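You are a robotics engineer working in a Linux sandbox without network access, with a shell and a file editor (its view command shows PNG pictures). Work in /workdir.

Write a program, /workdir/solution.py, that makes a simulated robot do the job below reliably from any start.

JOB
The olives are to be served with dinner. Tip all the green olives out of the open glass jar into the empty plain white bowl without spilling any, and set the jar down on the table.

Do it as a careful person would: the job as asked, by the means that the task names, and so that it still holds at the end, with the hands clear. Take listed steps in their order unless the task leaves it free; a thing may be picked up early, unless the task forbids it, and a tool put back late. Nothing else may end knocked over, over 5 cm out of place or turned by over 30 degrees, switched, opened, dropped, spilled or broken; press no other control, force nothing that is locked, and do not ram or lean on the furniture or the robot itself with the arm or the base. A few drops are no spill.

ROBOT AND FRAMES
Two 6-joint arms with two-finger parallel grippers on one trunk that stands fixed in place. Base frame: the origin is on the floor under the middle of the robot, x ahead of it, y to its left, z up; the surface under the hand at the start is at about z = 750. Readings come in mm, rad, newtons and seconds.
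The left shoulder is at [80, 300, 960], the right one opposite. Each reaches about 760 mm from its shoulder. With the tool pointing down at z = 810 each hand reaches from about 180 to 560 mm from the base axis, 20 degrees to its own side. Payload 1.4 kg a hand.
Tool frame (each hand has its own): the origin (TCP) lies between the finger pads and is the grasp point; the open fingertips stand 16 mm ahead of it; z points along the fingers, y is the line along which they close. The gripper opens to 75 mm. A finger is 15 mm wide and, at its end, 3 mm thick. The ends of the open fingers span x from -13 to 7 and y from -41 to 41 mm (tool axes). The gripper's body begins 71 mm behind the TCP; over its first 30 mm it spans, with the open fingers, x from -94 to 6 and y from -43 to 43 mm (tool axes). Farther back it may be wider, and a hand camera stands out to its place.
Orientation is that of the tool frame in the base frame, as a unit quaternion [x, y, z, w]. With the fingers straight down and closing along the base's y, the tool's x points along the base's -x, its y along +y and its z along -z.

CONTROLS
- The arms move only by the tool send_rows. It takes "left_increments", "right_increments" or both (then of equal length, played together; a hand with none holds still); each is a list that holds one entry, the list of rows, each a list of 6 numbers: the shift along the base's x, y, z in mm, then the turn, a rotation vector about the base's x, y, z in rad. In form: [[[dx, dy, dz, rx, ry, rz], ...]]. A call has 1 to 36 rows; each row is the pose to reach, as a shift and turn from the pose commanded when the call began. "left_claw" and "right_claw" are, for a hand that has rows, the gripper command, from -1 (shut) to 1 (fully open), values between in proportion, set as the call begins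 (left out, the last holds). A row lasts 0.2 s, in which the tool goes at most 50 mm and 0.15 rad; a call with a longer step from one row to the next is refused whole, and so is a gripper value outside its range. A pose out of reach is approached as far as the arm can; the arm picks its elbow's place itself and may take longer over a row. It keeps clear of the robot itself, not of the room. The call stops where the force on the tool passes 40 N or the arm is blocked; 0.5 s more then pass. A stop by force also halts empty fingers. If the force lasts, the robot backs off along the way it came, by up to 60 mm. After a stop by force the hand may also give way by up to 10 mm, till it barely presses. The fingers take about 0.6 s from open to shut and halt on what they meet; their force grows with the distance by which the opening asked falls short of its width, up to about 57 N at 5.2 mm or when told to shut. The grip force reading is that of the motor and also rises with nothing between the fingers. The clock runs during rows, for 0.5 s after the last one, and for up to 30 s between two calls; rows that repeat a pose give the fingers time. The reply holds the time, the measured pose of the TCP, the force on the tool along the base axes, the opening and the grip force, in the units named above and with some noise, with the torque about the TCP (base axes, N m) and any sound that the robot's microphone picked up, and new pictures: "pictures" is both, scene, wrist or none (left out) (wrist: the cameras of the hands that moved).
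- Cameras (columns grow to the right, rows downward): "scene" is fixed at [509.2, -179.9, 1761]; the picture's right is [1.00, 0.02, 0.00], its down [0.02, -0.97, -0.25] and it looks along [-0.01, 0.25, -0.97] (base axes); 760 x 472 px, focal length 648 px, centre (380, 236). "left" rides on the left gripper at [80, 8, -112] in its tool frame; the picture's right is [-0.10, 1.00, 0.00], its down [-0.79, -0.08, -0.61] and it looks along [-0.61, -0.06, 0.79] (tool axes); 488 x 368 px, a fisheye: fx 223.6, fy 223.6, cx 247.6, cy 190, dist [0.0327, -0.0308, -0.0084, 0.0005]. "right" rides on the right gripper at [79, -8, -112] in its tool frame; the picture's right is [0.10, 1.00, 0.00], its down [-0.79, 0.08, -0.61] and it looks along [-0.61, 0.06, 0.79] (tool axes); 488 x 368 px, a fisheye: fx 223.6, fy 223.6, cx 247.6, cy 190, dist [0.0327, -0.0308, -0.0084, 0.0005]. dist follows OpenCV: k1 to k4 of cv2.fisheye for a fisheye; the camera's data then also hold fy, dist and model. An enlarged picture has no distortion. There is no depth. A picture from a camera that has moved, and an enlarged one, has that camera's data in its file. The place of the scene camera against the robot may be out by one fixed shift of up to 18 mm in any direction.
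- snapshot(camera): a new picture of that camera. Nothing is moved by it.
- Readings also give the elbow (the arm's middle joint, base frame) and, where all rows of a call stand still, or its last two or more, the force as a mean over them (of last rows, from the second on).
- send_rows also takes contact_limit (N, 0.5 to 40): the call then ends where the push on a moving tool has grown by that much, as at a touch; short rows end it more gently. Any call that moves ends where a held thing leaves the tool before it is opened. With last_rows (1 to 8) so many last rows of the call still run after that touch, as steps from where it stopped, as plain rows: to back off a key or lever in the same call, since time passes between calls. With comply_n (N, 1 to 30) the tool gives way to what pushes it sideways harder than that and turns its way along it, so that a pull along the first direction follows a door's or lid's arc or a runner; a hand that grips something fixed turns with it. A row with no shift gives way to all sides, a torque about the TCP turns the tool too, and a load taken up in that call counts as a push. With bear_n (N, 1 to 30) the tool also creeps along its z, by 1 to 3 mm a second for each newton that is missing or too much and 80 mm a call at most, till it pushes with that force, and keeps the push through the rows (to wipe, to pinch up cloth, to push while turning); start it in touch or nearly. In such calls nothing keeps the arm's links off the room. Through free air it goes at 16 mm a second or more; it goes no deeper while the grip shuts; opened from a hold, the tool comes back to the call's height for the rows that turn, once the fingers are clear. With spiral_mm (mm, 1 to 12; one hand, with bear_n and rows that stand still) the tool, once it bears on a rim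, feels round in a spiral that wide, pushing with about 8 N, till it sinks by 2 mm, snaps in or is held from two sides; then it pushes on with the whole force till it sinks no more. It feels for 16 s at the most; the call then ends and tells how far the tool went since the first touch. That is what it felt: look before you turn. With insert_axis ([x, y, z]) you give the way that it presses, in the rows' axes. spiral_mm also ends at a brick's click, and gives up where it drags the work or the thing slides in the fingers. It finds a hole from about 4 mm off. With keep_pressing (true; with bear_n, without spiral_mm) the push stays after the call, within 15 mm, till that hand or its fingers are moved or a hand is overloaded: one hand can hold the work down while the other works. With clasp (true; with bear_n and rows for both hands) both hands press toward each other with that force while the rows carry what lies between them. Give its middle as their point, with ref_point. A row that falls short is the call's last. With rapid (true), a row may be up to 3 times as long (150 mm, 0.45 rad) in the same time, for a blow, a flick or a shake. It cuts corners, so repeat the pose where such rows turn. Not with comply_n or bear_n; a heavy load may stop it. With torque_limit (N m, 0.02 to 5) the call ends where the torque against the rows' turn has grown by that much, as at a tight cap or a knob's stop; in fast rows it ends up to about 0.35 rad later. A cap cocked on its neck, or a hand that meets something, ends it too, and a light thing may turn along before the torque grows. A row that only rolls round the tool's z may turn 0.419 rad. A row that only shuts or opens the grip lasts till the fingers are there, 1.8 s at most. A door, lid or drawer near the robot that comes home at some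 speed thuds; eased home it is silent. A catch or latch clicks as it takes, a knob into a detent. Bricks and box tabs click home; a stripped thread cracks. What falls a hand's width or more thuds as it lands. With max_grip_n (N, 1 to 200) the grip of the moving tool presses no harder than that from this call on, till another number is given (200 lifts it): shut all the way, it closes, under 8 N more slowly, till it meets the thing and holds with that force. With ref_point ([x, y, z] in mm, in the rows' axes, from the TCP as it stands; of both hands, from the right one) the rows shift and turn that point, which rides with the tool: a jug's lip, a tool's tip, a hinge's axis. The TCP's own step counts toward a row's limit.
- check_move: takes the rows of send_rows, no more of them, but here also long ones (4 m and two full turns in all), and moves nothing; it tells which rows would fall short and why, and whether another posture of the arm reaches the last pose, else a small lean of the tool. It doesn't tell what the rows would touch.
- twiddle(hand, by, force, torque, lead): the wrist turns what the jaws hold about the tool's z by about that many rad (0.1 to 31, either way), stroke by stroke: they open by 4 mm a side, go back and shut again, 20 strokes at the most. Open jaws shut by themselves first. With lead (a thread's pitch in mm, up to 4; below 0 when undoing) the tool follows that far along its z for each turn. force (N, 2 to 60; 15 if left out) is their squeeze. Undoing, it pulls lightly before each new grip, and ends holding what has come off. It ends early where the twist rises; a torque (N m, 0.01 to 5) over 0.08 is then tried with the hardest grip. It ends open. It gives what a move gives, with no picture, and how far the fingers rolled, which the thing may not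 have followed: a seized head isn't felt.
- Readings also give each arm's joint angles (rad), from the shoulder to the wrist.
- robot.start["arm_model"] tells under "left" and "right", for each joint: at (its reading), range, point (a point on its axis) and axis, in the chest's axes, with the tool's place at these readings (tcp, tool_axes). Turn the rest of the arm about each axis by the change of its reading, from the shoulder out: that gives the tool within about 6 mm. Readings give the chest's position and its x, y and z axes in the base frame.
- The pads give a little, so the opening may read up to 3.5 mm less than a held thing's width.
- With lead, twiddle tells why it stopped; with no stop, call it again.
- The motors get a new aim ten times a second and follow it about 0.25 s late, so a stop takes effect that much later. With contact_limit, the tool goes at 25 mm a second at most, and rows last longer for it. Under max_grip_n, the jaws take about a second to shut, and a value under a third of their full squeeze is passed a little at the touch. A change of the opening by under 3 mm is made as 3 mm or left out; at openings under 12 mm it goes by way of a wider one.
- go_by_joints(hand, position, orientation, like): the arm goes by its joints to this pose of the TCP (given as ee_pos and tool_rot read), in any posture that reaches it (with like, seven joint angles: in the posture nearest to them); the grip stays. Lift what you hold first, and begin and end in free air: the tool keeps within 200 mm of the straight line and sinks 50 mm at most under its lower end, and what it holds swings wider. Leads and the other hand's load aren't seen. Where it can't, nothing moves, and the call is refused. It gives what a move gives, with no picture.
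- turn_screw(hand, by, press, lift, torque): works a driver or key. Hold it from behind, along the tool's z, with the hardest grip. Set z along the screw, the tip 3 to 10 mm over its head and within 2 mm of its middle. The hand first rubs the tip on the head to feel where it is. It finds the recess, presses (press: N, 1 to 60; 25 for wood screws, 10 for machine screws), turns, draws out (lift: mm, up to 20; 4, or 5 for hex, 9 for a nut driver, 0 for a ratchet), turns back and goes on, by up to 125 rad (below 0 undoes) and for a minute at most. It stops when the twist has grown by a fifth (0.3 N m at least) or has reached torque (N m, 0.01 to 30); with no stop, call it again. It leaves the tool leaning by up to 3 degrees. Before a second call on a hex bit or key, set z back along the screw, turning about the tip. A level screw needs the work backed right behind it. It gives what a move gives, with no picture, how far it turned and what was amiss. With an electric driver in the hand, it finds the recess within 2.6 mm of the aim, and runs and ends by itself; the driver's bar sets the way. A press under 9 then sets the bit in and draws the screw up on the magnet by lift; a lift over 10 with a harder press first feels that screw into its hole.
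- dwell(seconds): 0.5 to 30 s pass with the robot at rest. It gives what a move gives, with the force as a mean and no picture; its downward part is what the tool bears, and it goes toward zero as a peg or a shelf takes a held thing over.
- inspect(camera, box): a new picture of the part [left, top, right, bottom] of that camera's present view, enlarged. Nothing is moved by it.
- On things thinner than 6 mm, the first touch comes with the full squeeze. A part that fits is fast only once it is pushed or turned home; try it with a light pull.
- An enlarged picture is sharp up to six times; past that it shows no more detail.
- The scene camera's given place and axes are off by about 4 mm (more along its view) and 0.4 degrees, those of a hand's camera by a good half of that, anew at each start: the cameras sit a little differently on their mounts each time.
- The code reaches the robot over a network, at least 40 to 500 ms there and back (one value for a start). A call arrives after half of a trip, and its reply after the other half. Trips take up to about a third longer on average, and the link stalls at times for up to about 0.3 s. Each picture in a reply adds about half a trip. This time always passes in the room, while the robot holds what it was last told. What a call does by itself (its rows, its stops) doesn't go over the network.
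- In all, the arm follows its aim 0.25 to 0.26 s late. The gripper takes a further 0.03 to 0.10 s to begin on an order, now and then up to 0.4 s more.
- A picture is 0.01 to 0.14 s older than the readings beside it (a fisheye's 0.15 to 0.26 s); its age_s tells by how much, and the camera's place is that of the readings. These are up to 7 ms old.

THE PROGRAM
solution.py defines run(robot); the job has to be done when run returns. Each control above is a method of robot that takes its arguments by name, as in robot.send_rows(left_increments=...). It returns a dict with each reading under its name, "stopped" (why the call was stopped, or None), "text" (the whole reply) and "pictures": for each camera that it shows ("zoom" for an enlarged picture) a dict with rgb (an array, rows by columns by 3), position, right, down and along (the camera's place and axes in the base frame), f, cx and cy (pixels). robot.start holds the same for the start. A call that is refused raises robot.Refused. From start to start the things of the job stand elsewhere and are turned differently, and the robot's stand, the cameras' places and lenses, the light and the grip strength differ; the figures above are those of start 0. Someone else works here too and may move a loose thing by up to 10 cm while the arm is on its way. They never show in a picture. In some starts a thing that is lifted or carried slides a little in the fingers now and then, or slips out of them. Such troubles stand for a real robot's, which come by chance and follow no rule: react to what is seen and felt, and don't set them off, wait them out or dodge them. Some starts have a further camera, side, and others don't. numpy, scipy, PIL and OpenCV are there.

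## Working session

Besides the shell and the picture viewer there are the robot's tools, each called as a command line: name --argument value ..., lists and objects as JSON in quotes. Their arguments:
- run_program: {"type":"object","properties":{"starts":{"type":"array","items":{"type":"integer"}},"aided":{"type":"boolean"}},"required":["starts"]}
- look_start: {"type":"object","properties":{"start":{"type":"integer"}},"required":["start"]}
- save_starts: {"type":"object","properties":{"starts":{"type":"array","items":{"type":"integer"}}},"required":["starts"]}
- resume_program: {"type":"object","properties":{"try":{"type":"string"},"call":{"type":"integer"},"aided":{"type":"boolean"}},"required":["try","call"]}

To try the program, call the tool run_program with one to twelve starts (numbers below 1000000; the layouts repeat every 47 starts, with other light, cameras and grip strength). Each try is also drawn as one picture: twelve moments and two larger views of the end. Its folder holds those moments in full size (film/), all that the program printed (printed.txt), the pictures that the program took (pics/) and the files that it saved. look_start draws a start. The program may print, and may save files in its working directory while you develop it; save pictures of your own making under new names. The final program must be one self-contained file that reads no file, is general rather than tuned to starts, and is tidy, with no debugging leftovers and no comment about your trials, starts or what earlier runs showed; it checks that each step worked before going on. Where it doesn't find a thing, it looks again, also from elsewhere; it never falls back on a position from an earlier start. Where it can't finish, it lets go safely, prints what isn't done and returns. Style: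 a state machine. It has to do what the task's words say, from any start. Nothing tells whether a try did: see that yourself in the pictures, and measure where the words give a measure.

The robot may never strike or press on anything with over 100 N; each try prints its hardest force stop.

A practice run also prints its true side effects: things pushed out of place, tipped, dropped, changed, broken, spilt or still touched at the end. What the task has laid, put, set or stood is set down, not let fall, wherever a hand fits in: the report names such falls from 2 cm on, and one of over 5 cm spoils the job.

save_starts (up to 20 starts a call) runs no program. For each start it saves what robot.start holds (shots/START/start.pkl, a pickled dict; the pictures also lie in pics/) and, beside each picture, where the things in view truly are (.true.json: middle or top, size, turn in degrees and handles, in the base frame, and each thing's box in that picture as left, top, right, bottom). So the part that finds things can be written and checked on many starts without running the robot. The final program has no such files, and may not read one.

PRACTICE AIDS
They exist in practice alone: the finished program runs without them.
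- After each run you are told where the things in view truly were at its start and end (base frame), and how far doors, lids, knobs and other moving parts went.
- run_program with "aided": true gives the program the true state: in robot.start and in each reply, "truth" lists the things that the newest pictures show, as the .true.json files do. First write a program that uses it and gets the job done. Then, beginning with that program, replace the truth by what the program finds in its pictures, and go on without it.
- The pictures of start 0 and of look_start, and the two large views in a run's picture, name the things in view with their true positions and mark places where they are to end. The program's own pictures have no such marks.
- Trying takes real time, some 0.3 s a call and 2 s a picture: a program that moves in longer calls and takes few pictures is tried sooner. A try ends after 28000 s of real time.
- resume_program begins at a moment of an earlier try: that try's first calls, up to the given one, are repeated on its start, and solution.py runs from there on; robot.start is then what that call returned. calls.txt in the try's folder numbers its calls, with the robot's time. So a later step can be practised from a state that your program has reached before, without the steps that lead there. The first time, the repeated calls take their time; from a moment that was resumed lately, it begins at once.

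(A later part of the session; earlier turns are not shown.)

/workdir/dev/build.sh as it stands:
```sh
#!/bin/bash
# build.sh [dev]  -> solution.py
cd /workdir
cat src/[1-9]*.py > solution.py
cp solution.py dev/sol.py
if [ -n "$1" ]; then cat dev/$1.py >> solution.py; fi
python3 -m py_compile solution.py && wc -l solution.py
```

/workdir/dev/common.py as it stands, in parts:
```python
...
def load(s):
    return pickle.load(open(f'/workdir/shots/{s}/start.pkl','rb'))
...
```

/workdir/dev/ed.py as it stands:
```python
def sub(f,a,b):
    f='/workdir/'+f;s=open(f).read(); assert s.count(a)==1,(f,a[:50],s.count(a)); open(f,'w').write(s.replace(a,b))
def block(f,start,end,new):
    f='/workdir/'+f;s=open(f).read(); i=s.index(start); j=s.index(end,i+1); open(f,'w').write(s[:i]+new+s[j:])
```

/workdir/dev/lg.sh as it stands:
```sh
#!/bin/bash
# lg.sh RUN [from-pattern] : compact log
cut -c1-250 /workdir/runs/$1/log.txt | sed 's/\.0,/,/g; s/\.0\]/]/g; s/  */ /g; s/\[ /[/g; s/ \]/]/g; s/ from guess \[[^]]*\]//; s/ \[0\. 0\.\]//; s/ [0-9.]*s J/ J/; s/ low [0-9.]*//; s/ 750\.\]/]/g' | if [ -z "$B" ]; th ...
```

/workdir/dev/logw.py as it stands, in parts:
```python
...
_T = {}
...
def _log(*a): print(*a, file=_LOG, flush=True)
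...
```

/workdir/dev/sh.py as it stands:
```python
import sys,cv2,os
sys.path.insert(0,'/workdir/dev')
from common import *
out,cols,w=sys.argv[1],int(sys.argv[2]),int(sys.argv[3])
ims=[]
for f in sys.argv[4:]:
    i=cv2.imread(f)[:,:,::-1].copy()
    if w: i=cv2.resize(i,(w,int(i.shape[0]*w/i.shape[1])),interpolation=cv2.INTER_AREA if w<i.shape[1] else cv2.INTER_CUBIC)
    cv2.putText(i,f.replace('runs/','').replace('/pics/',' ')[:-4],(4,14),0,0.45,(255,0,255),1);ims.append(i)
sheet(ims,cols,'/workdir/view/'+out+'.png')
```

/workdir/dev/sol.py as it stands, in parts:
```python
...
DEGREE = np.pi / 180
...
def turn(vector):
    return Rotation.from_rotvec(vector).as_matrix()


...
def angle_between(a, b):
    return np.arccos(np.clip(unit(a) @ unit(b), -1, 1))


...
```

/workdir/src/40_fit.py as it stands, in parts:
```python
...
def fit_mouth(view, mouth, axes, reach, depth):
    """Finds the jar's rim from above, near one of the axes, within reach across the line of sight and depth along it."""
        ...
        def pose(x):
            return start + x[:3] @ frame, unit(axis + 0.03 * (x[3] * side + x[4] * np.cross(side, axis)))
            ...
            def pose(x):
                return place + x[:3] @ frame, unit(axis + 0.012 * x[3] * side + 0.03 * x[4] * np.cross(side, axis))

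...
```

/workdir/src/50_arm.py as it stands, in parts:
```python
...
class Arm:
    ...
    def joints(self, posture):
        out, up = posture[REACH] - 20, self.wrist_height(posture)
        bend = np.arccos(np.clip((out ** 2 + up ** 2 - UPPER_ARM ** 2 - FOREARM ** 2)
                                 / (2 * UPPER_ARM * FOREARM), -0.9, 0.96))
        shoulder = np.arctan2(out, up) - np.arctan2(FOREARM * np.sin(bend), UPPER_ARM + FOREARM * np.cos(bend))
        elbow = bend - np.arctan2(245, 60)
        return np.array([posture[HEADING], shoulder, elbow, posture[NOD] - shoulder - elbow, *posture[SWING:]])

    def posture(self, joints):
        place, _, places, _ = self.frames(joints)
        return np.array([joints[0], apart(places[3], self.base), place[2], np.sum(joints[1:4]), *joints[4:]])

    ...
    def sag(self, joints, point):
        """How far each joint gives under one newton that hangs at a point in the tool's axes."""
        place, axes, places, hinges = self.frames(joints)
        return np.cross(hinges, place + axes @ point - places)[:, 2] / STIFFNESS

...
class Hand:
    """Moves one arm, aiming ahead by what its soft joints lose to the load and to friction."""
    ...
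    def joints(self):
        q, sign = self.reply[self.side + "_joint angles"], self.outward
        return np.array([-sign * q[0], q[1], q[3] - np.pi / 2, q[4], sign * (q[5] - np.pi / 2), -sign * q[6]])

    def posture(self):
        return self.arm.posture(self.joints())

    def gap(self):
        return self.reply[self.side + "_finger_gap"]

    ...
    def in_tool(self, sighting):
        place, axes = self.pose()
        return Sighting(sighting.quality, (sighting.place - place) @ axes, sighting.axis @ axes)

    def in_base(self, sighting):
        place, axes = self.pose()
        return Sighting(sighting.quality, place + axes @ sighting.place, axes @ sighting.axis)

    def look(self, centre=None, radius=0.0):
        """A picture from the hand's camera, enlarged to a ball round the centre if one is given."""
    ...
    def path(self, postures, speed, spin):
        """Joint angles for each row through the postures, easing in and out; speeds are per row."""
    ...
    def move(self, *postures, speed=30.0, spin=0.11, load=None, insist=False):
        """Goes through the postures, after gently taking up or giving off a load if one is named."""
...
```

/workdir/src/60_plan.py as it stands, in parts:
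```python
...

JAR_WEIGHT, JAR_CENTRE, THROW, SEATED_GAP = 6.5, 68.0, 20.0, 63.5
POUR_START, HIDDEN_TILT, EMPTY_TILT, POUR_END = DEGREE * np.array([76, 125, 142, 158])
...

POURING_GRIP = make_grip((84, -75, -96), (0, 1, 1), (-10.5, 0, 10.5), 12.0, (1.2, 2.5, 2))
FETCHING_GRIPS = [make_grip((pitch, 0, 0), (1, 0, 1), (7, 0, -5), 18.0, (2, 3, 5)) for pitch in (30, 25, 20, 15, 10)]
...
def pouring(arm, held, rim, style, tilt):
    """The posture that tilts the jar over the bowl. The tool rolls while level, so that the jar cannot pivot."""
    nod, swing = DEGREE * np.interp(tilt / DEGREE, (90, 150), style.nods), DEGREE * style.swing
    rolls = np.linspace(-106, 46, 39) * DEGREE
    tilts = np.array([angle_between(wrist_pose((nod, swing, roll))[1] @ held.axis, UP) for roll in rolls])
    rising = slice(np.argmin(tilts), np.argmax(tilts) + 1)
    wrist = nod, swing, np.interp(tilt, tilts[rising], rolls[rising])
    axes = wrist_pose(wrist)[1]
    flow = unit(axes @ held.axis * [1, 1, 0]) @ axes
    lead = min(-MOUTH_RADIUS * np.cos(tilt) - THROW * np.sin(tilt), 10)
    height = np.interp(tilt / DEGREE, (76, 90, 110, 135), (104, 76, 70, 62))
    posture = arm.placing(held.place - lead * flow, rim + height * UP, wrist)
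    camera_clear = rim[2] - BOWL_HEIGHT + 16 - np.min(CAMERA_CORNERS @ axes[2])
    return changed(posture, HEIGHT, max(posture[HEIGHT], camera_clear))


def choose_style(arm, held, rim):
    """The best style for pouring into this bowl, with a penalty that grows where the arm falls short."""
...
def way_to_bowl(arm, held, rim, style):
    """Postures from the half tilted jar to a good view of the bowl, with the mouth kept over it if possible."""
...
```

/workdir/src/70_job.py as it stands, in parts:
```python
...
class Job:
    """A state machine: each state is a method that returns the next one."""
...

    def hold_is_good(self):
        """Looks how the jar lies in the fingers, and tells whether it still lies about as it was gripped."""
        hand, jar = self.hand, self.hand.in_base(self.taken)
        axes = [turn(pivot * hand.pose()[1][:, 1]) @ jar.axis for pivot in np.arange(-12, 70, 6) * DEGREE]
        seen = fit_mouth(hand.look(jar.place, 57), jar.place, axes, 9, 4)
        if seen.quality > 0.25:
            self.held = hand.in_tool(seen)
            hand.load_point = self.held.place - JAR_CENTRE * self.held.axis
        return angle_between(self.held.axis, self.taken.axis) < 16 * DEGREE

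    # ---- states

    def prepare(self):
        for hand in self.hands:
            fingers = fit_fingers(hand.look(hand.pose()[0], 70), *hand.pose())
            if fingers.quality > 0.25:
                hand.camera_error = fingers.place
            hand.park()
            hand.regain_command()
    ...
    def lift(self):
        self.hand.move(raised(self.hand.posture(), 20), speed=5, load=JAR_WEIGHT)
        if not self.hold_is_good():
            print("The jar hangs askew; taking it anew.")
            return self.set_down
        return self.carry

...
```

View /workdir/view/a.png

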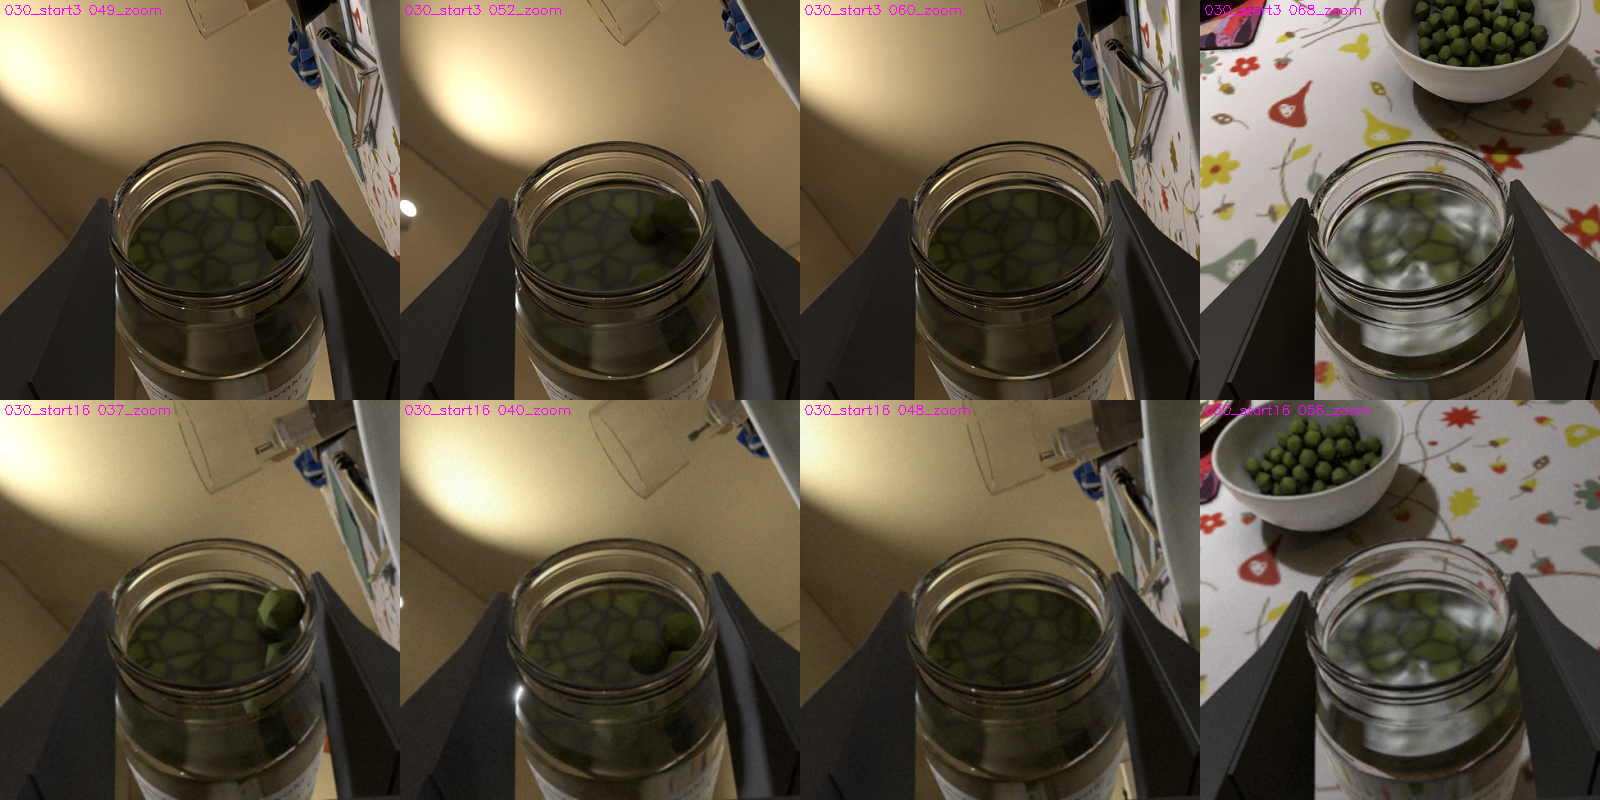

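View /workdir/view/b.png

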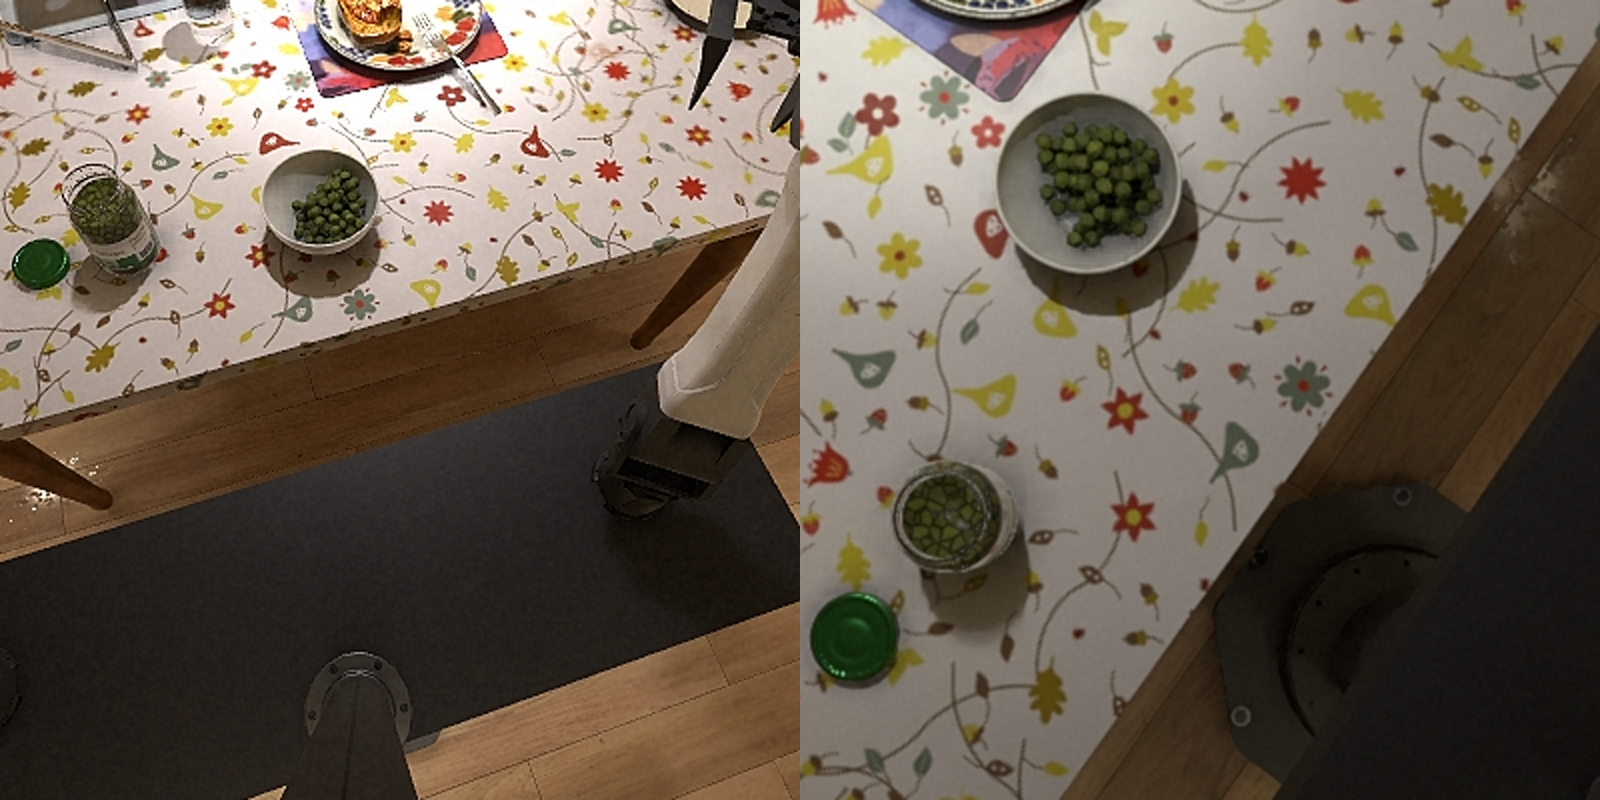

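```bash
cd /workdir && python3 - <<'E'
import sys; sys.path.insert(0,'dev')
from ed import *
J='src/70_job.py'
block(J,'    def hold_is_good(','    # ---- states','''    def hold_is_good(self, most_slide=np.inf):
        """Looks whether the jar still lies in the fingers about as it was gripped, and notes it if not."""
        hand, jar = self.hand, self.hand.in_base(self.taken)
        axes = [turn(pivot * hand.pose()[1][:, 1]) @ jar.axis for pivot in np.arange(-12, 70, 6) * DEGREE]
        seen = fit_mouth(hand.look(jar.place, 57), jar.place, axes, 9, 4)
        good = seen.quality < 0.25 or (angle_between(seen.axis, jar.axis) < 17 * DEGREE
                                       and np.linalg.norm(seen.place - jar.place) < most_slide)
        self.held = self.taken if good else hand.in_tool(seen)
        hand.load_point = self.held.place - JAR_CENTRE * self.held.axis
        return good

''')
sub(J,'''        if not self.hold_is_good():
            print("The jar hangs askew''','''        if not self.hold_is_good(most_slide=6):
            print("The jar hangs askew''')
P='src/60_plan.py'
sub(P,'6.5, 68.0, 20.0, 63.5','6.5, 68.0, 30.0, 63.5')
sub(P,'(1.2, 2.5, 2)','(1.5, 2.5, 2.2)')
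sub(P,'np.sin(tilt), 10)','np.sin(tilt), 4)')
open('dev/logw.py','a').write('''    for n in ("jar of green olives", "cereal bowl"): _log(_T.get(n))
    _log(list(_T))
_shake = Job.shake_out
def shake_out(self):
    self.hand.look(self.hand.in_base(self.held).place, 57)
    return _shake(self)
Job.shake_out = shake_out
''')
E
dev/build.sh logw
```

```text
1170 solution.py
```

run_program --starts '[0,1]' --aided true

```text
start 0: the program ran to its end; ended at 107 s after 54 calls; force stops 0; side effects: pickle jar tipped; spilled 7 ml or g; spilled 7 ml, and the words allow no drop; something was spilt; picture: runs/031_start0/film.png
truly, at the start (base frame, mm): jar of green olives middle [684.0, 201.0, 816.0], turned -161.0 degrees; cereal bowl middle [602.0, -66.0, 784.0], turned -52.0 degrees; lid middle [550.0, 250.0, 757.0], turned -90.0 degrees; dinner fork middle [705.0, -383.0, 772.0], turned 19.0 degrees; piece of stuffing middle [763.0, -320.0, 769.0], turned -51.0 degrees; piece of stuffing middle [784.0, -327.0, 768.0], turned -90.0 degrees
truly, at the end (base frame, mm): jar of green olives middle [784.0, 109.0, 792.0], turned 140.0 degrees; cereal bowl middle [596.0, -68.0, 784.0], turned -50.0 degrees; lid middle [550.0, 250.0, 757.0], turned -90.0 degrees
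truly, parts that move: burger sauce bottle flip lid turns from 0 (shut) to 150 (open) degrees: -0 at the start, -0 to -0 on the way, -0 at the end; tongs arm turns from 0 (shut) to 44 (open) degrees: -0 at the start, -0 to -0 on the way, -0 at the end
Trouble in 'carry': stopped in row 17 (left hand): the held thing left the tool; the commanded pose is now the measured one
The jar is out of reach.
Not done: the olives are not all known to be in the bowl.

start 1: the program ran to its end; ended at 242 s after 108 calls; force stops 0; side effects: none; picture: runs/031_start1/film.png
truly, at the start (base frame, mm): jar of green olives middle [676.0, 103.0, 816.0], turned -160.0 degrees; cereal bowl middle [673.0, -111.0, 784.0], turned 55.0 degrees; lid middle [500.0, 200.0, 757.0], turned -90.0 degrees; dinner fork middle [655.0, -433.0, 772.0], turned 19.0 degrees; piece of stuffing middle [713.0, -370.0, 769.0], turned -51.0 degrees; piece of stuffing middle [734.0, -377.0, 768.0], turned -90.0 degrees; place mat middle [781.0, -376.0, 752.0], turned -90.0 degrees; dinner plate middle [790.0, -384.0, 765.0], turned -90.0 degrees; stuffed squash middle [803.0, -339.0, 783.0]
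truly, at the end (base frame, mm): jar of green olives middle [503.0, -11.0, 816.0], turned 175.0 degrees; cereal bowl middle [673.0, -111.0, 784.0], turned 55.0 degrees; lid middle [500.0, 200.0, 757.0], turned -90.0 degrees; dinner fork middle [655.0, -433.0, 772.0], turned 19.0 degrees
truly, parts that move: tongs arm turns from 0 (shut) to 44 (open) degrees: -0 at the start, -0 to -0 on the way, -0 at the end; burger sauce bottle flip lid turns from 0 (shut) to 150 (open) degrees: -0 at the start, -0 to -0 on the way, -0 at the end
Trouble in 'bring_back': stopped in row 5 (right hand): the held thing left the tool; the commanded pose is now the measured one
Done: the olives are in the bowl and the jar stands on the table.
```

```bash
cd /workdir && dev/lg.sh 031_start0 '== approach' | cut -c1-190 | head -62; tail -3 runs/031_start1/log.txt
```

```text
== approach #7 left jar [688. 210.] bowl [600. -60.] lid [550. 258.] [30. 0. 0.]
 #8 move t 14.7 n 21 [616. 219.2 929.2] err [-0.6 -1. -0.4] wr [29.9 0.6 -0.1] sag 0.016 W 0.0 gap 74.9 J[684, 201, 816] tilt 0
 #9 fit_jar q 0.43 [690.9 195.1 899.] [-0.7 -2.6] off [-3.8 -13.8 96.2] lean [-1.2 -0.2 2.1] J[684, 201, 816] tilt 0
 #10 find_bowl q 1.00 [600. -60.] J[684, 201, 816] tilt 0
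 #10 find_lid q 0.80 [548. 256.] J[684, 201, 816] tilt 0
== descend #10 left jar [690.9 195.1] bowl [600. -60.] lid [548. 256.] 
 #11 move t 20.0 n 13 [699.1 193.5 917.1] err [0.4 -0.7 0.5] wr [29.6 -0.1 2.9] sag 0.020 W 0.0 gap 74.9 J[684, 201, 816] tilt 0
 #12 fit_jar q 0.44 [685.6 195.1 894.] [-2. -0.9] off [35.3 -2.1 13.7] lean [0.6 -1.5 -1.1] J[684, 201, 816] tilt 0
 #13 move t 23.6 n 7 [694.1 193.6 890.1] err [0.3 -0.3 1.3] wr [28.2 0.1 1.4] sag 0.012 W 0.0 gap 74.9 J[684, 201, 816] tilt 0
 #14 fit_jar q 0.43 [684.1 195.6 894.5] [-1.8 -0.7] off [9.6 0.2 2.9] lean [0.1 0.1 -0.1] J[684, 201, 816] tilt 0
 #15 move t 26.8 n 6 [692.7 194.7 880.2] err [0.5 0.3 -0.1] wr [28.2 0. 1.2] sag 0.017 W 0.0 gap 74.9 J[684, 201, 816] tilt 0
== grasp #15 left jar [690.9 195.1] bowl [600. -60.] lid [548. 256.] 
 #16 fit_jar q 0.41 [680.9 194.8 896.3] [-6.7 -1.6] off [-0.1 -1.7 -3.9] lean [-0.8 -4.5 1.5] J[684, 201, 816] tilt 0
 #17 fingers -1 63.6 56.6 [694.9 194.1 883.] J[684, 202, 817] tilt 0
== fetch #17 left jar [690.9 195.1] bowl [600. -60.] lid [548. 256.] 
 #18 move t 35.3 n 23 [556.6 95.6 903.3] err [1.7 -0.3 1.2] wr [28.2 0.1 2.4] sag 0.152 W 6.4 gap 63.2 J[545, 110, 833] tilt 1
== set_down #18 left jar [690.9 195.1] bowl [600. -60.] lid [548. 256.] 
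 #19 move t 38.3 n 12 [559.6 95.1 886.9] err [4.7 -0.8 12.8] wr [26.4 0. 2.4] sag 0.117 W 4.8 gap 63.2 J[549, 107, 817] tilt 1
 #20 move t 40.7 n 9 [558.1 93.7 885.3] err [-1.6 -1.2 -2.1] wr [26.7 0. 2.2] sag 0.004 W 0.0 gap 63.2 J[549, 107, 817] tilt 1
 #21 move t 42.3 n 5 [558.1 93.7 885.2] err [-0.2 0.1 -0.4] wr [26.7 0. 2.2] sag 0.006 W 0.0 gap 63.2 J[549, 107, 817] tilt 1
 #22 fingers 1 74.9 0.0 [558.1 93.9 885.2] J[550, 108, 816] tilt 0
 #23 move t 46.8 n 10 [558.9 94.6 928.7] err [0.4 0.7 -1.9] wr [27.1 0. 2.3] sag 0.018 W 0.0 gap 74.9 J[550, 108, 816] tilt 0
 #24 move t 52.2 n 24 [339.6 496.1 1010.3] err [4.3 3.4 0.3] wr [88.7 0.1 -0.1] sag 0.021 W 0.0 gap 74.9 J[550, 108, 816] tilt 0
== survey #24 left jar [690.9 195.1] bowl [600. -60.] lid [548. 256.] 
 #25 find_jar q 0.84 [552. 118.] J[550, 108, 816] tilt 0
 #25 find_bowl q 1.00 [600. -60.] J[550, 108, 816] tilt 0
 #25 find_lid q 0.89 [548. 258.] J[550, 108, 816] tilt 0
== plan #25 left jar [552. 118.] bowl [600. -60.] lid [548. 258.] 
== approach #25 left jar [552. 118.] bowl [600. -60.] lid [548. 258.] [84. -75. -96.]
 #26 move t 58.2 n 24 [535.3 202.3 942.4] err [0. -1.5 -2.4] wr [84.4 -74.7 -96.] sag 0.017 W 0.0 gap 74.9 J[550, 108, 816] tilt 0
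 #27 find_jar q 0.67 [544. 106.] J[550, 108, 816] tilt 0
 #27 fit_mouth q 0.62 [542.1 108. 882.7] [-3.8 -3.2] off [-34. 10.7 98.9] lean [1.2 -2.1 4.4] J[550, 108, 816] tilt 0
 #28 find_bowl q 1.00 [600. -60.] J[550, 108, 816] tilt 0
 #28 find_lid q 0.90 [548. 258.] J[550, 108, 816] tilt 0
== descend #28 left jar [542.1 108.] bowl [600. -60.] lid [548. 258.] 
 #29 move t 62.6 n 14 [541.1 115.1 915.9] err [-1.1 -0.3 -0.1] wr [84.4 -71.8 -92.] sag 0.010 W 0.0 gap 74.9 J[550, 108, 816] tilt 0
 #30 fit_mouth q 0.65 [541.9 106.4 887.9] [-6.1 -2.8] off [-25. 0.9 9.6] lean [0.6 0.4 2.2] J[550, 108, 816] tilt 0
 #31 move t 65.1 n 6 [543.5 113.2 899.3] err [1.5 -0.6 1.2] wr [83.4 -71.9 -89.7] sag 0.012 W 0.0 gap 74.9 J[550, 108, 816] tilt 0
 #32 fit_mouth q 0.68 [541.2 105.1 885.4] [-7. -0.6] off [-11.5 3.7 4.5] lean [0. 2.5 0.2] J[550, 108, 816] tilt 0
 #33 move t 67.5 n 6 [541. 113. 885.6] err [-0.4 0.4 -0.7] wr [83.3 -73.9 -89.3] sag 0.019 W 0.0 gap 74.9 J[550, 108, 816] tilt 0
== grasp #33 left jar [542.1 108.] bowl [600. -60.] lid [548. 258.] 
 #34 fit_mouth q 0.73 [539.8 104. 884.6] [-6.6 -2.6] off [0.6 1. 1.5] lean [-0.2 -1.6 -0.7] J[550, 108, 816] tilt 0
 #35 fingers -1 64.4 56.8 [540.2 113. 885.3] J[550, 108, 817] tilt 0
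== seat #35 left jar [542.1 108.] bowl [600. -60.] lid [548. 258.] 
 #36 move t 73.4 n 15 [540.6 115. 885.8] err [0.4 2. 0.5] wr [84.2 -73.9 -89.6] sag 0.029 W 0.0 gap 63.2 J[549, 107, 816] tilt 0
 #37 fingers 1 74.9 0.1 [541.3 115. 884.5] J[549, 107, 816] tilt 0
== grasp #37 left jar [542.1 108.] bowl [600. -60.] lid [548. 258.] 
 #38 fit_mouth q 0.72 [538.6 104.6 885.1] [-6.4 -3.2] off [2.6 2.2 2.5] lean [-0.2 -2.6 -0.8] J[549, 107, 816] tilt 0
 #39 move t 77.4 n 5 [539. 112.5 885.7] err [-0.1 0.1 -0.1] wr [85.3 -74.7 -88.5] sag 0.013 W 0.0 gap 74.9 J[549, 107, 816] tilt 0
 #40 fit_mouth q 0.68 [538.2 102.9 885.8] [-6.2 -3.4] off [1.6 0.4 1.8] lean [0. -3.3 0.] J[549, 107, 816] tilt 0
 #41 move t 79.5 n 5 [538.5 110.1 886.8] err [-0.1 -0.8 -0.5] wr [84.8 -75.2 -88.7] sag 0.011 W 0.0 gap 74.9 J[549, 107, 816] tilt 0
 #42 fit_mouth q 0.68 [538.2 102.8 885.4] [-6.5 -2.8] off [-0.5 0.1 -0.] lean [-0. -3.2 -0.] J[549, 107, 816] tilt 0
 #43 fingers -1 63.2 56.8 [539.5 110. 888.1] J[549, 107, 817] tilt 0
== lift #43 left jar [542.1 108.] bowl [600. -60.] lid [548. 258.] 
 #44 move t 85.5 n 15 [538.9 111.6 910.5] err [-0.3 1.5 2.8] wr [85. -76.4 -88.8] sag 0.108 W 6.1 gap 63.2 J[547, 105, 837] tilt 1
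 #45 fit_mouth q 0.64 [537. 103.6 907.9] [-6.1 -2.1] off [-1.5 1.8 1.] lean [-0. -3.6 -0.1] J[548, 105, 837] tilt 1
== carry #45 left jar [542.1 108.] bowl [600. -60.] lid [548. 258.] 
 #46 find_bowl q 1.00 [600. -60.] J[548, 105, 837] tilt 1
 #46 find_lid q 0.16 [540. 242.] J[548, 105, 837] tilt 1
 #47 move t 90.8 n 19 [533.5 -31.8 996.6] err [-0.9 -0.3 4.8] wr [40.4 -74.8 -99.9] sag 0.140 W 5.4 gap 63.2 J[578, -45, 930] tilt 33
 #48 move t 94.8 n 29 [595. -58.2 1036.7] err [35.9 13. 90.8] wr [-11.9 -9.2 -104.8] sag 0.001 W 0.0 gap 0.0 J[781, 111, 792] tilt 90
== recover #48 left jar [542.1 108.] bowl [600. -60.] lid [548. 258.] 
{'name': 'jar of green olives', 'centre': [503.0, -11.0, 816.0], 'size': [84.0, 84.0, 133.0], 'yaw': 175.0, 'tilt': 0, 'foot_top_z': [750.0, 883.0]}
{'name': 'cereal bowl', 'centre': [673.0, -111.0, 784.0], 'size': [150.0, 148.0, 68.0], 'yaw': 55.0, 'tilt': 0, 'foot_top_z': [750.0, 818.0]}
['jar of green olives', 'cereal bowl', 'lid', 'dinner fork', 'piece of stuffing', 'place mat', 'dinner plate', 'stuffed squash', 'rows', 'tongs', 'pint glass', 'tongs arm', 'burger sauce bottle flip lid', 'burger sauce bottle', 'chip']
```

View /workdir/runs/031_start0/film.png

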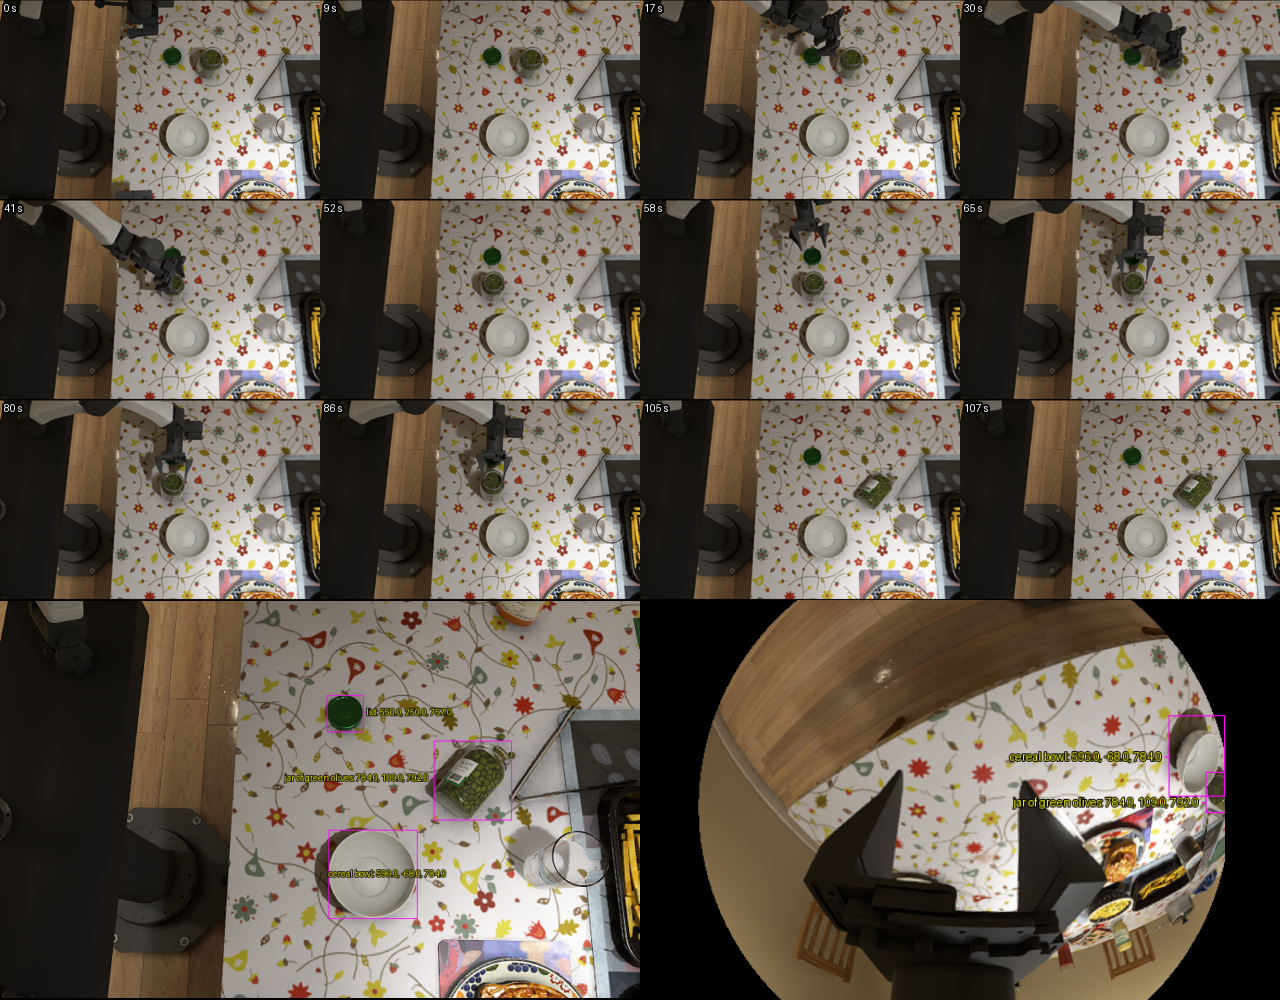

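```bash
cd /workdir && dev/lg.sh 031_start1 '== lift' | cut -c1-190; tail -n 12 runs/031_start0/calls.txt | cut -c1-200; P=runs/031_start0/pics; Q=runs/031_start1/pics; python3 dev/sh.py a 4 400 $(ls $P/*_zoom.png | tail -2) $(ls $Q/*_zoom.png | tail -7 | sed 2d)
```

```text
== lift #77 right jar [503. -28.1] bowl [680. -120.] lid [506. 192.] 
 #78 move t 158.7 n 15 [530. -23.5 896.4] err [0.4 -1.6 -1.9] wr [83.1 -74.1 -97.7] sag 0.115 W 6.8 gap 63.4 J[517, -21, 834] tilt 0
 #79 fit_mouth q 0.69 [536.3 -27.2 894.2] [4.5 -1.] off [-1.3 -1.1 0.2] lean [-0.4 -3.3 -1.5] J[517, -22, 833] tilt 1
== carry #79 right jar [503. -28.1] bowl [680. -120.] lid [506. 192.] 
 #80 find_bowl q 1.00 [682. -120.] J[517, -21, 833] tilt 1
 #80 find_lid q 0.90 [506. 192.] J[517, -21, 833] tilt 1
 #81 move t 164.7 n 21 [617.9 -151.8 994.3] err [-1.1 -0.8 3.7] wr [41.6 -75.1 -99.9] sag 0.171 W 6.2 gap 62.9 J[638, -125, 952] tilt 41
 #82 move t 171.1 n 29 [662. -156.2 951.1] err [-0.9 1.4 5.6] wr [0.2 65.7 -104.5] sag 0.100 W 5.5 gap 62.9 J[585, -99, 951] tilt 67
== aim #82 right jar [503. -28.1] bowl [682. -120.] lid [506. 192.] Style(swing=65, nods=(0, -11), penalty=0) 
 #83 fit_mouth q 0.49 [663.5 -148.1 950.] [45.9 -30.9] off [-3.1 0.6 0.7] lean [-0.2 -4.7 -0.9] J[585, -99, 951] tilt 67
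 #84 fit_bowl q 0.31 [696.5 -139.6 808.4] J[585, -99, 951] tilt 67
== pour #84 right jar [503. -28.1] bowl [682. -120.] lid [506. 192.] 
 #85 move t 174.8 n 11 [661.3 -124.4 914.5] err [-0.4 0.6 2.6] wr [0.4 65.4 -104.4] sag 0.091 W 5.1 gap 62.9 J[582, -71, 914] tilt 68
 #86 move t 180.3 n 24 [666.3 -128.1 882.2] err [-1.6 1.1 -1.7] wr [0.5 65.3 -87.6] sag 0.092 W 5.3 gap 62.9 J[584, -72, 903] tilt 84
 #87 fit_mouth q 0.56 [665.7 -120.1 882.1] [45.2 -35.2] off [-4.5 0.3 -0.2] lean [-0.2 2. -0.7] J[584, -72, 903] tilt 84
 #88 move t 186.2 n 23 [673.8 -131.3 878.1] err [-1.2 2.4 -2.] wr [-2.2 65.5 -71.3] sag 0.094 W 5.6 gap 62.9 J[592, -76, 916] tilt 98
 #89 fit_mouth q 0.54 [675.7 -124.6 878.1] [46.8 -29.3] off [-1.7 0.3 -0.5] lean [-0.3 -4.2 -1.2] J[592, -76, 916] tilt 98
 #90 move t 192.0 n 23 [682. -138. 879.] err [-1.2 1.1 3.] wr [-5.6 65.5 -54.3] sag 0.094 W 5.2 gap 62.9 J[604, -85, 934] tilt 112
 #91 fit_mouth q 0.41 [690.5 -133. 879.9] [47.7 -15.4] off [3.8 -3.6 0.5] lean [-0.4 -17.1 -1.4] J[604, -85, 934] tilt 112
 #92 move t 197.9 n 23 [693.2 -145.1 875.3] err [0.2 1. 3.8] wr [-8.4 65.4 -35.2] sag 0.098 W 4.7 gap 62.9 J[625, -98, 947] tilt 128
 #93 move t 203.3 n 23 [694.9 -148.3 877.8] err [-0.7 0.5 4.6] wr [-11.3 65.2 -10.] sag 0.089 W 4.2 gap 62.9 J[645, -111, 967] tilt 151
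== shake_out #94 right jar [503. -28.1] bowl [682. -120.] lid [506. 192.] 
 #95 move t 208.9 n 24 [694.8 -148.7 876.3] err [-0.8 0.1 3.1] wr [-10.8 65.2 -10.1] sag 0.082 W 3.8 gap 62.9 J[646, -112, 965] tilt 151
 #96 move t 213.1 n 17 [671.9 -131.1 878.5] err [0.1 0.6 -3.2] wr [-1.4 65.4 -77.8] sag 0.065 W 4.2 gap 62.9 J[590, -76, 909] tilt 92
 #97 fit_mouth q 0.58 [673.4 -123.8 879.1] [48.2 -29.4] off [-2.4 -0.3 -0.] lean [-0.4 -4.7 -1.4] J[590, -76, 909] tilt 92
== bring_back #97 right jar [503. -28.1] bowl [682. -120.] lid [506. 192.] 
 #98 move t 216.4 n 10 [661.1 -126.1 909.9] err [-0.6 -1.1 -2.] wr [0.6 65.5 -103.7] sag 0.079 W 4.5 gap 62.9 J[579, -72, 908] tilt 67
 #99 move t 223.2 n 31 [617.7 -152.2 991.9] err [-1.3 -1.2 1.3] wr [39.2 -75.6 -101.1] sag 0.092 W 4.3 gap 62.9 J[638, -126, 949] tilt 41
 #100 move t 226.6 n 14 [529. -24.5 989.7] err [-0.6 -1. 4.7] wr [83. -74.9 -97.5] sag 0.064 W 3.6 gap 62.9 J[514, -16, 921] tilt 4
 #101 find_bowl q 0.22 [566. -156.] J[514, -16, 921] tilt 4
 #101 find_lid q 0.90 [506. 192.] J[514, -16, 921] tilt 4
 #102 move t 228.5 n 11 [531.1 -19.9 960.8] err [0.6 0.8 63.2] wr [82.5 -75.9 -96.4] sag 0.003 W 0.0 gap 0.0 J[503, -11, 816] tilt 0
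== recover #102 right jar [503. -28.1] bowl [682. -120.] lid [506. 192.] 
 #103 move t 230.9 n 9 [532.7 -19.3 1016.] err [1.5 0.9 6.] wr [82.3 -75.9 -96.3] sag 0.009 W 0.0 gap 0.0 J[503, -11, 816] tilt 0
 #104 fingers 1 74.6 0.0 [532.3 -19.5 1023.1] J[503, -11, 816] tilt 0
 #106 move t 241.1 n 34 [337.9 -493.6 1012.3] err [2.8 -0.8 2.3] wr [88.8 -0.3 0.8] sag 0.014 W 0.0 gap 74.6 J[503, -11, 816] tilt 0
== verify #107 right jar [503. -28.1] bowl [682. -120.] lid [506. 192.] 
 #108 find_heap q 1.00 [694. -122.] J[503, -11, 816] tilt 0
 #108 find_jar q 0.76 [510. -22.] J[503, -11, 816] tilt 0
== finish #108 right jar [503. -28.1] bowl [682. -120.] lid [506. 192.] 
{'name': 'jar of green olives', 'centre': [503, -11, 816], 'size': [84, 84, 133], 'yaw': 175, 'tilt': 0, 'foot_top_z': [750, 883]}
{'name': 'cereal bowl', 'centre': [673, -111, 784], 'size': [150, 148, 68], 'yaw': 55, 'tilt': 0, 'foot_top_z': [750, 818]}
['jar of green olives', 'cereal bowl', 'lid', 'dinner fork', 'piece of stuffing', 'place mat', 'dinner plate', 'stuffed squash', 'rows', 'tongs', 'pint glass', 'tongs arm', 'burger sauce bot
43 81.8 s send_rows
44 85.5 s send_rows
45 85.5 s inspect
46 86.2 s snapshot
47 90.8 s send_rows
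48 94.8 s send_rows
49 96.9 s send_rows
50 98.9 s send_rows
51 105.3 s send_rows
52 106.1 s go_by_joints
53 106.9 s go_by_joints
54 107.0 s snapshot
```

View /workdir/view/a.png

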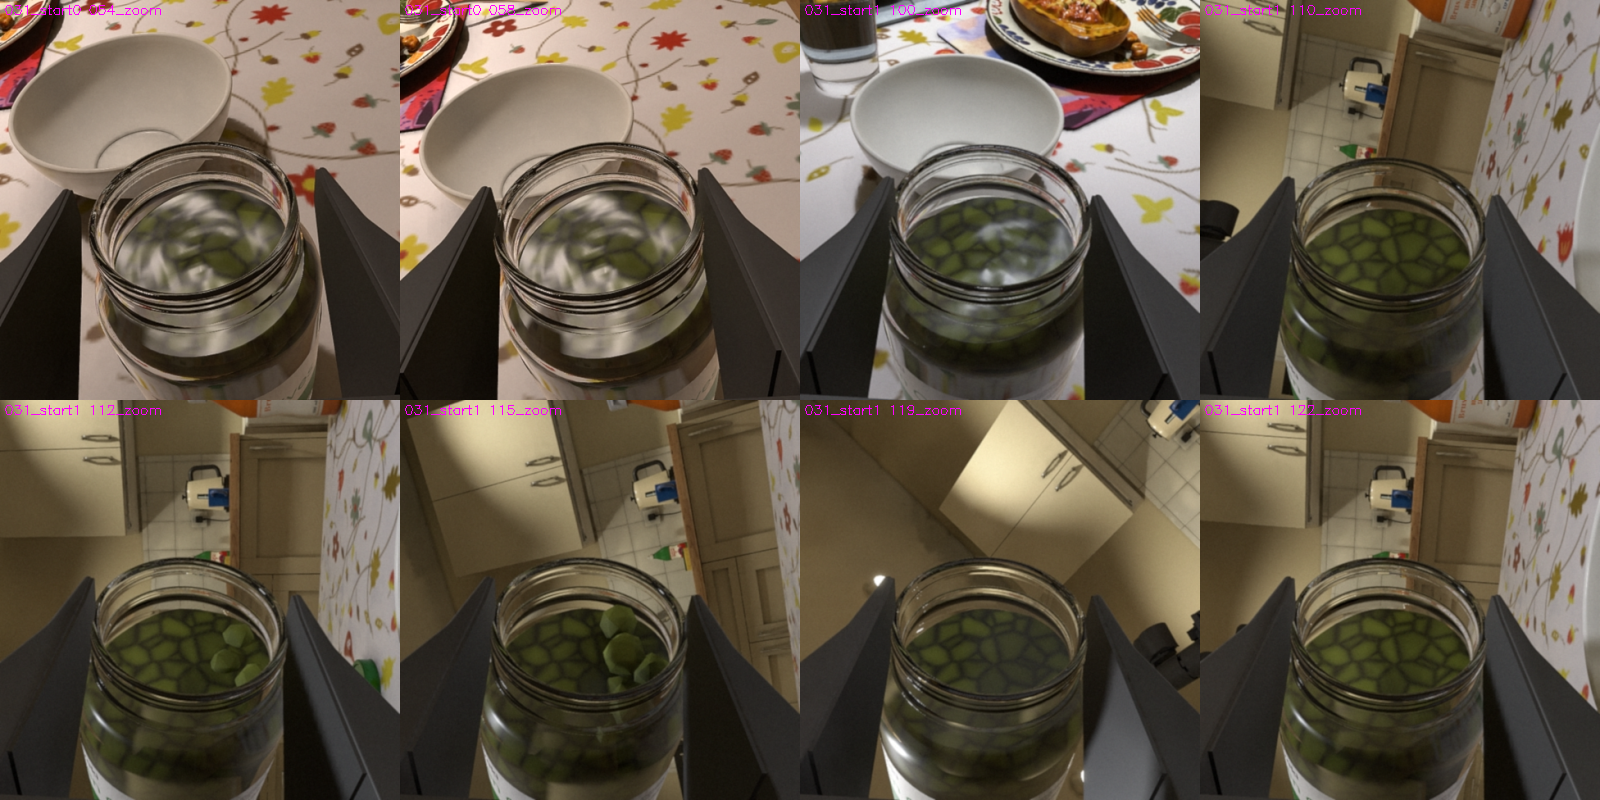

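```bash
cd /workdir && cat > dev/x5.py <<'E'


import pickle
np.set_printoptions(suppress=True, precision=1, linewidth=200)
class Proxy:
    def __init__(s, r, n):
        s.r = r; s.start = pickle.load(open(f'/workdir/shots/{n}/start.pkl','rb'))
    def __getattr__(s, k): return getattr(s.r, k)
def run(robot):
    hand = Hand(Proxy(robot, 0), 'left'); hand.reply = robot.start
    held = POURING_GRIP.jar
    hand.load = 5.4; hand.load_point = held.place - 68*held.axis
    hand.aim = hand.joints() + 5.6*hand.arm.sag(hand.joints(), hand.load_point)
    rim = np.array([600,-60,826.]); style = choose_style(hand.arm, held, rim)
    way = way_to_bowl(hand.arm, held, rim, style)
    fine = np.vstack([np.linspace(a,b,3)[1:] for a,b in zip(way,way[1:])])
    def look():
        jar = hand.in_base(held); s = fit_mouth(hand.look(jar.place,57), jar.place, [jar.axis], 12, 4)
        h = hand.in_tool(s); print(hand.posture()[3:]/DEGREE, 'q %.2f'%s.quality, h.place-held.place, np.cross(held.axis,h.axis)/DEGREE, hand.gap(), hand.reply['left_gripper_force'])
    look()
    try:
        for p in fine: hand.move(p, spin=0.1); look()
    except Halted as e: print(e)
E
dev/build.sh x5; dev/lg.sh 031_start1 '== approach' | grep -v -e find_ | cut -c1-150 | grep -e == -e fingers -e 'W [1-9]' | head -50
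```

```text
1122 solution.py
== approach #7 left jar [686. 96.] bowl [680. -122.] lid [506. 192.] [30. 0. 0.]
== descend #10 left jar [678.3 94.5] bowl [682. -120.] lid [506. 192.] 
== grasp #15 left jar [678.3 94.5] bowl [682. -120.] lid [506. 192.] 
 #19 fingers -1 65.3 55.1 [682.9 96.1 891.2] J[676, 103, 817] tilt 1
== fetch #19 left jar [678.3 94.5] bowl [682. -120.] lid [506. 192.] 
 #20 move t 39.1 n 27 [501.6 -34.9 914.9] err [2.9 1. 3.6] wr [22.4 0. 2.2] sag 0.154 W 6.1 gap 63.8 J[498, -18, 837] tilt 2
== set_down #20 left jar [678.3 94.5] bowl [682. -120.] lid [506. 192.] 
 #21 move t 42.4 n 13 [501.1 -38.6 895.1] err [2.4 -2.7 11.8] wr [21.1 0.2 2.1] sag 0.118 W 4.7 gap 63.8 J[500, -22, 817] tilt 2
 #24 fingers 1 74.9 0.1 [501.2 -37.9 892.1] J[501, -20, 816] tilt 0
== survey #26 left jar [678.3 94.5] bowl [682. -120.] lid [506. 192.] 
== plan #27 left jar [510. -32.] bowl [680. -122.] lid [506. 192.] 
== approach #27 right jar [510. -32.] bowl [680. -122.] lid [506. 192.] [84. -75. -96.]
== descend #31 right jar [503. -28.1] bowl [680. -120.] lid [506. 192.] 
== grasp #36 right jar [503. -28.1] bowl [680. -120.] lid [506. 192.] 
 #38 fingers -1 65.0 55.0 [513.1 -26. 878.4] J[502, -20, 817] tilt 1
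== seat #38 right jar [503. -28.1] bowl [680. -120.] lid [506. 192.] 
 #44 fingers 1 74.9 0.1 [512.3 -23. 877.3] J[507, -21, 816] tilt 0
== grasp #44 right jar [503. -28.1] bowl [680. -120.] lid [506. 192.] 
 #50 fingers -1 63.6 55.3 [518. -25.4 879.2] J[507, -20, 817] tilt 0
== seat #50 right jar [503. -28.1] bowl [680. -120.] lid [506. 192.] 
 #53 fingers 1 74.9 0.1 [517.7 -23.8 880.8] J[511, -20, 816] tilt 0
== grasp #53 right jar [503. -28.1] bowl [680. -120.] lid [506. 192.] 
 #61 fingers -1 63.8 54.4 [523.1 -26.2 879.4] J[512, -19, 817] tilt 0
== seat #61 right jar [503. -28.1] bowl [680. -120.] lid [506. 192.] 
 #67 fingers 1 74.9 0.1 [522.2 -24.7 881.7] J[515, -19, 816] tilt 0
== grasp #67 right jar [503. -28.1] bowl [680. -120.] lid [506. 192.] 
 #73 fingers -1 63.6 54.4 [528.5 -24.4 878.4] J[516, -18, 817] tilt 1
== seat #73 right jar [503. -28.1] bowl [680. -120.] lid [506. 192.] 
 #75 fingers 1 74.9 0.2 [529.4 -22.1 877.7] J[520, -18, 816] tilt 0
== grasp #75 right jar [503. -28.1] bowl [680. -120.] lid [506. 192.] 
 #77 fingers -1 63.4 54.8 [529.4 -21.4 878.3] J[520, -18, 817] tilt 0
== lift #77 right jar [503. -28.1] bowl [680. -120.] lid [506. 192.] 
 #78 move t 158.7 n 15 [530. -23.5 896.4] err [0.4 -1.6 -1.9] wr [83.1 -74.1 -97.7] sag 0.115 W 6.8 gap 63.4 J[517, -21, 834] tilt 0
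== carry #79 right jar [503. -28.1] bowl [680. -120.] lid [506. 192.] 
 #81 move t 164.7 n 21 [617.9 -151.8 994.3] err [-1.1 -0.8 3.7] wr [41.6 -75.1 -99.9] sag 0.171 W 6.2 gap 62.9 J[638, -125, 952] tilt 41
 #82 move t 171.1 n 29 [662. -156.2 951.1] err [-0.9 1.4 5.6] wr [0.2 65.7 -104.5] sag 0.100 W 5.5 gap 62.9 J[585, -99, 951] tilt 67
== aim #82 right jar [503. -28.1] bowl [682. -120.] lid [506. 192.] Style(swing=65, nods=(0, -11), penalty=0) 
== pour #84 right jar [503. -28.1] bowl [682. -120.] lid [506. 192.] 
 #85 move t 174.8 n 11 [661.3 -124.4 914.5] err [-0.4 0.6 2.6] wr [0.4 65.4 -104.4] sag 0.091 W 5.1 gap 62.9 J[582, -71, 914] tilt 68
 #86 move t 180.3 n 24 [666.3 -128.1 882.2] err [-1.6 1.1 -1.7] wr [0.5 65.3 -87.6] sag 0.092 W 5.3 gap 62.9 J[584, -72, 903] tilt 84
 #88 move t 186.2 n 23 [673.8 -131.3 878.1] err [-1.2 2.4 -2.] wr [-2.2 65.5 -71.3] sag 0.094 W 5.6 gap 62.9 J[592, -76, 916] tilt 98
 #90 move t 192.0 n 23 [682. -138. 879.] err [-1.2 1.1 3.] wr [-5.6 65.5 -54.3] sag 0.094 W 5.2 gap 62.9 J[604, -85, 934] tilt 112
 #92 move t 197.9 n 23 [693.2 -145.1 875.3] err [0.2 1. 3.8] wr [-8.4 65.4 -35.2] sag 0.098 W 4.7 gap 62.9 J[625, -98, 947] tilt 128
 #93 move t 203.3 n 23 [694.9 -148.3 877.8] err [-0.7 0.5 4.6] wr [-11.3 65.2 -10.] sag 0.089 W 4.2 gap 62.9 J[645, -111, 967] tilt 151
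== shake_out #94 right jar [503. -28.1] bowl [682. -120.] lid [506. 192.] 
 #95 move t 208.9 n 24 [694.8 -148.7 876.3] err [-0.8 0.1 3.1] wr [-10.8 65.2 -10.1] sag 0.082 W 3.8 gap 62.9 J[646, -112, 965] tilt 151
 #96 move t 213.1 n 17 [671.9 -131.1 878.5] err [0.1 0.6 -3.2] wr [-1.4 65.4 -77.8] sag 0.065 W 4.2 gap 62.9 J[590, -76, 909] tilt 92
== bring_back #97 right jar [503. -28.1] bowl [682. -120.] lid [506. 192.] 
 #98 move t 216.4 n 10 [661.1 -126.1 909.9] err [-0.6 -1.1 -2.] wr [0.6 65.5 -103.7] sag 0.079 W 4.5 gap 62.9 J[579, -72, 908] tilt 67
 #99 move t 223.2 n 31 [617.7 -152.2 991.9] err [-1.3 -1.2 1.3] wr [39.2 -75.6 -101.1] sag 0.092 W 4.3 gap 62.9 J[638, -126, 949] tilt 41
```

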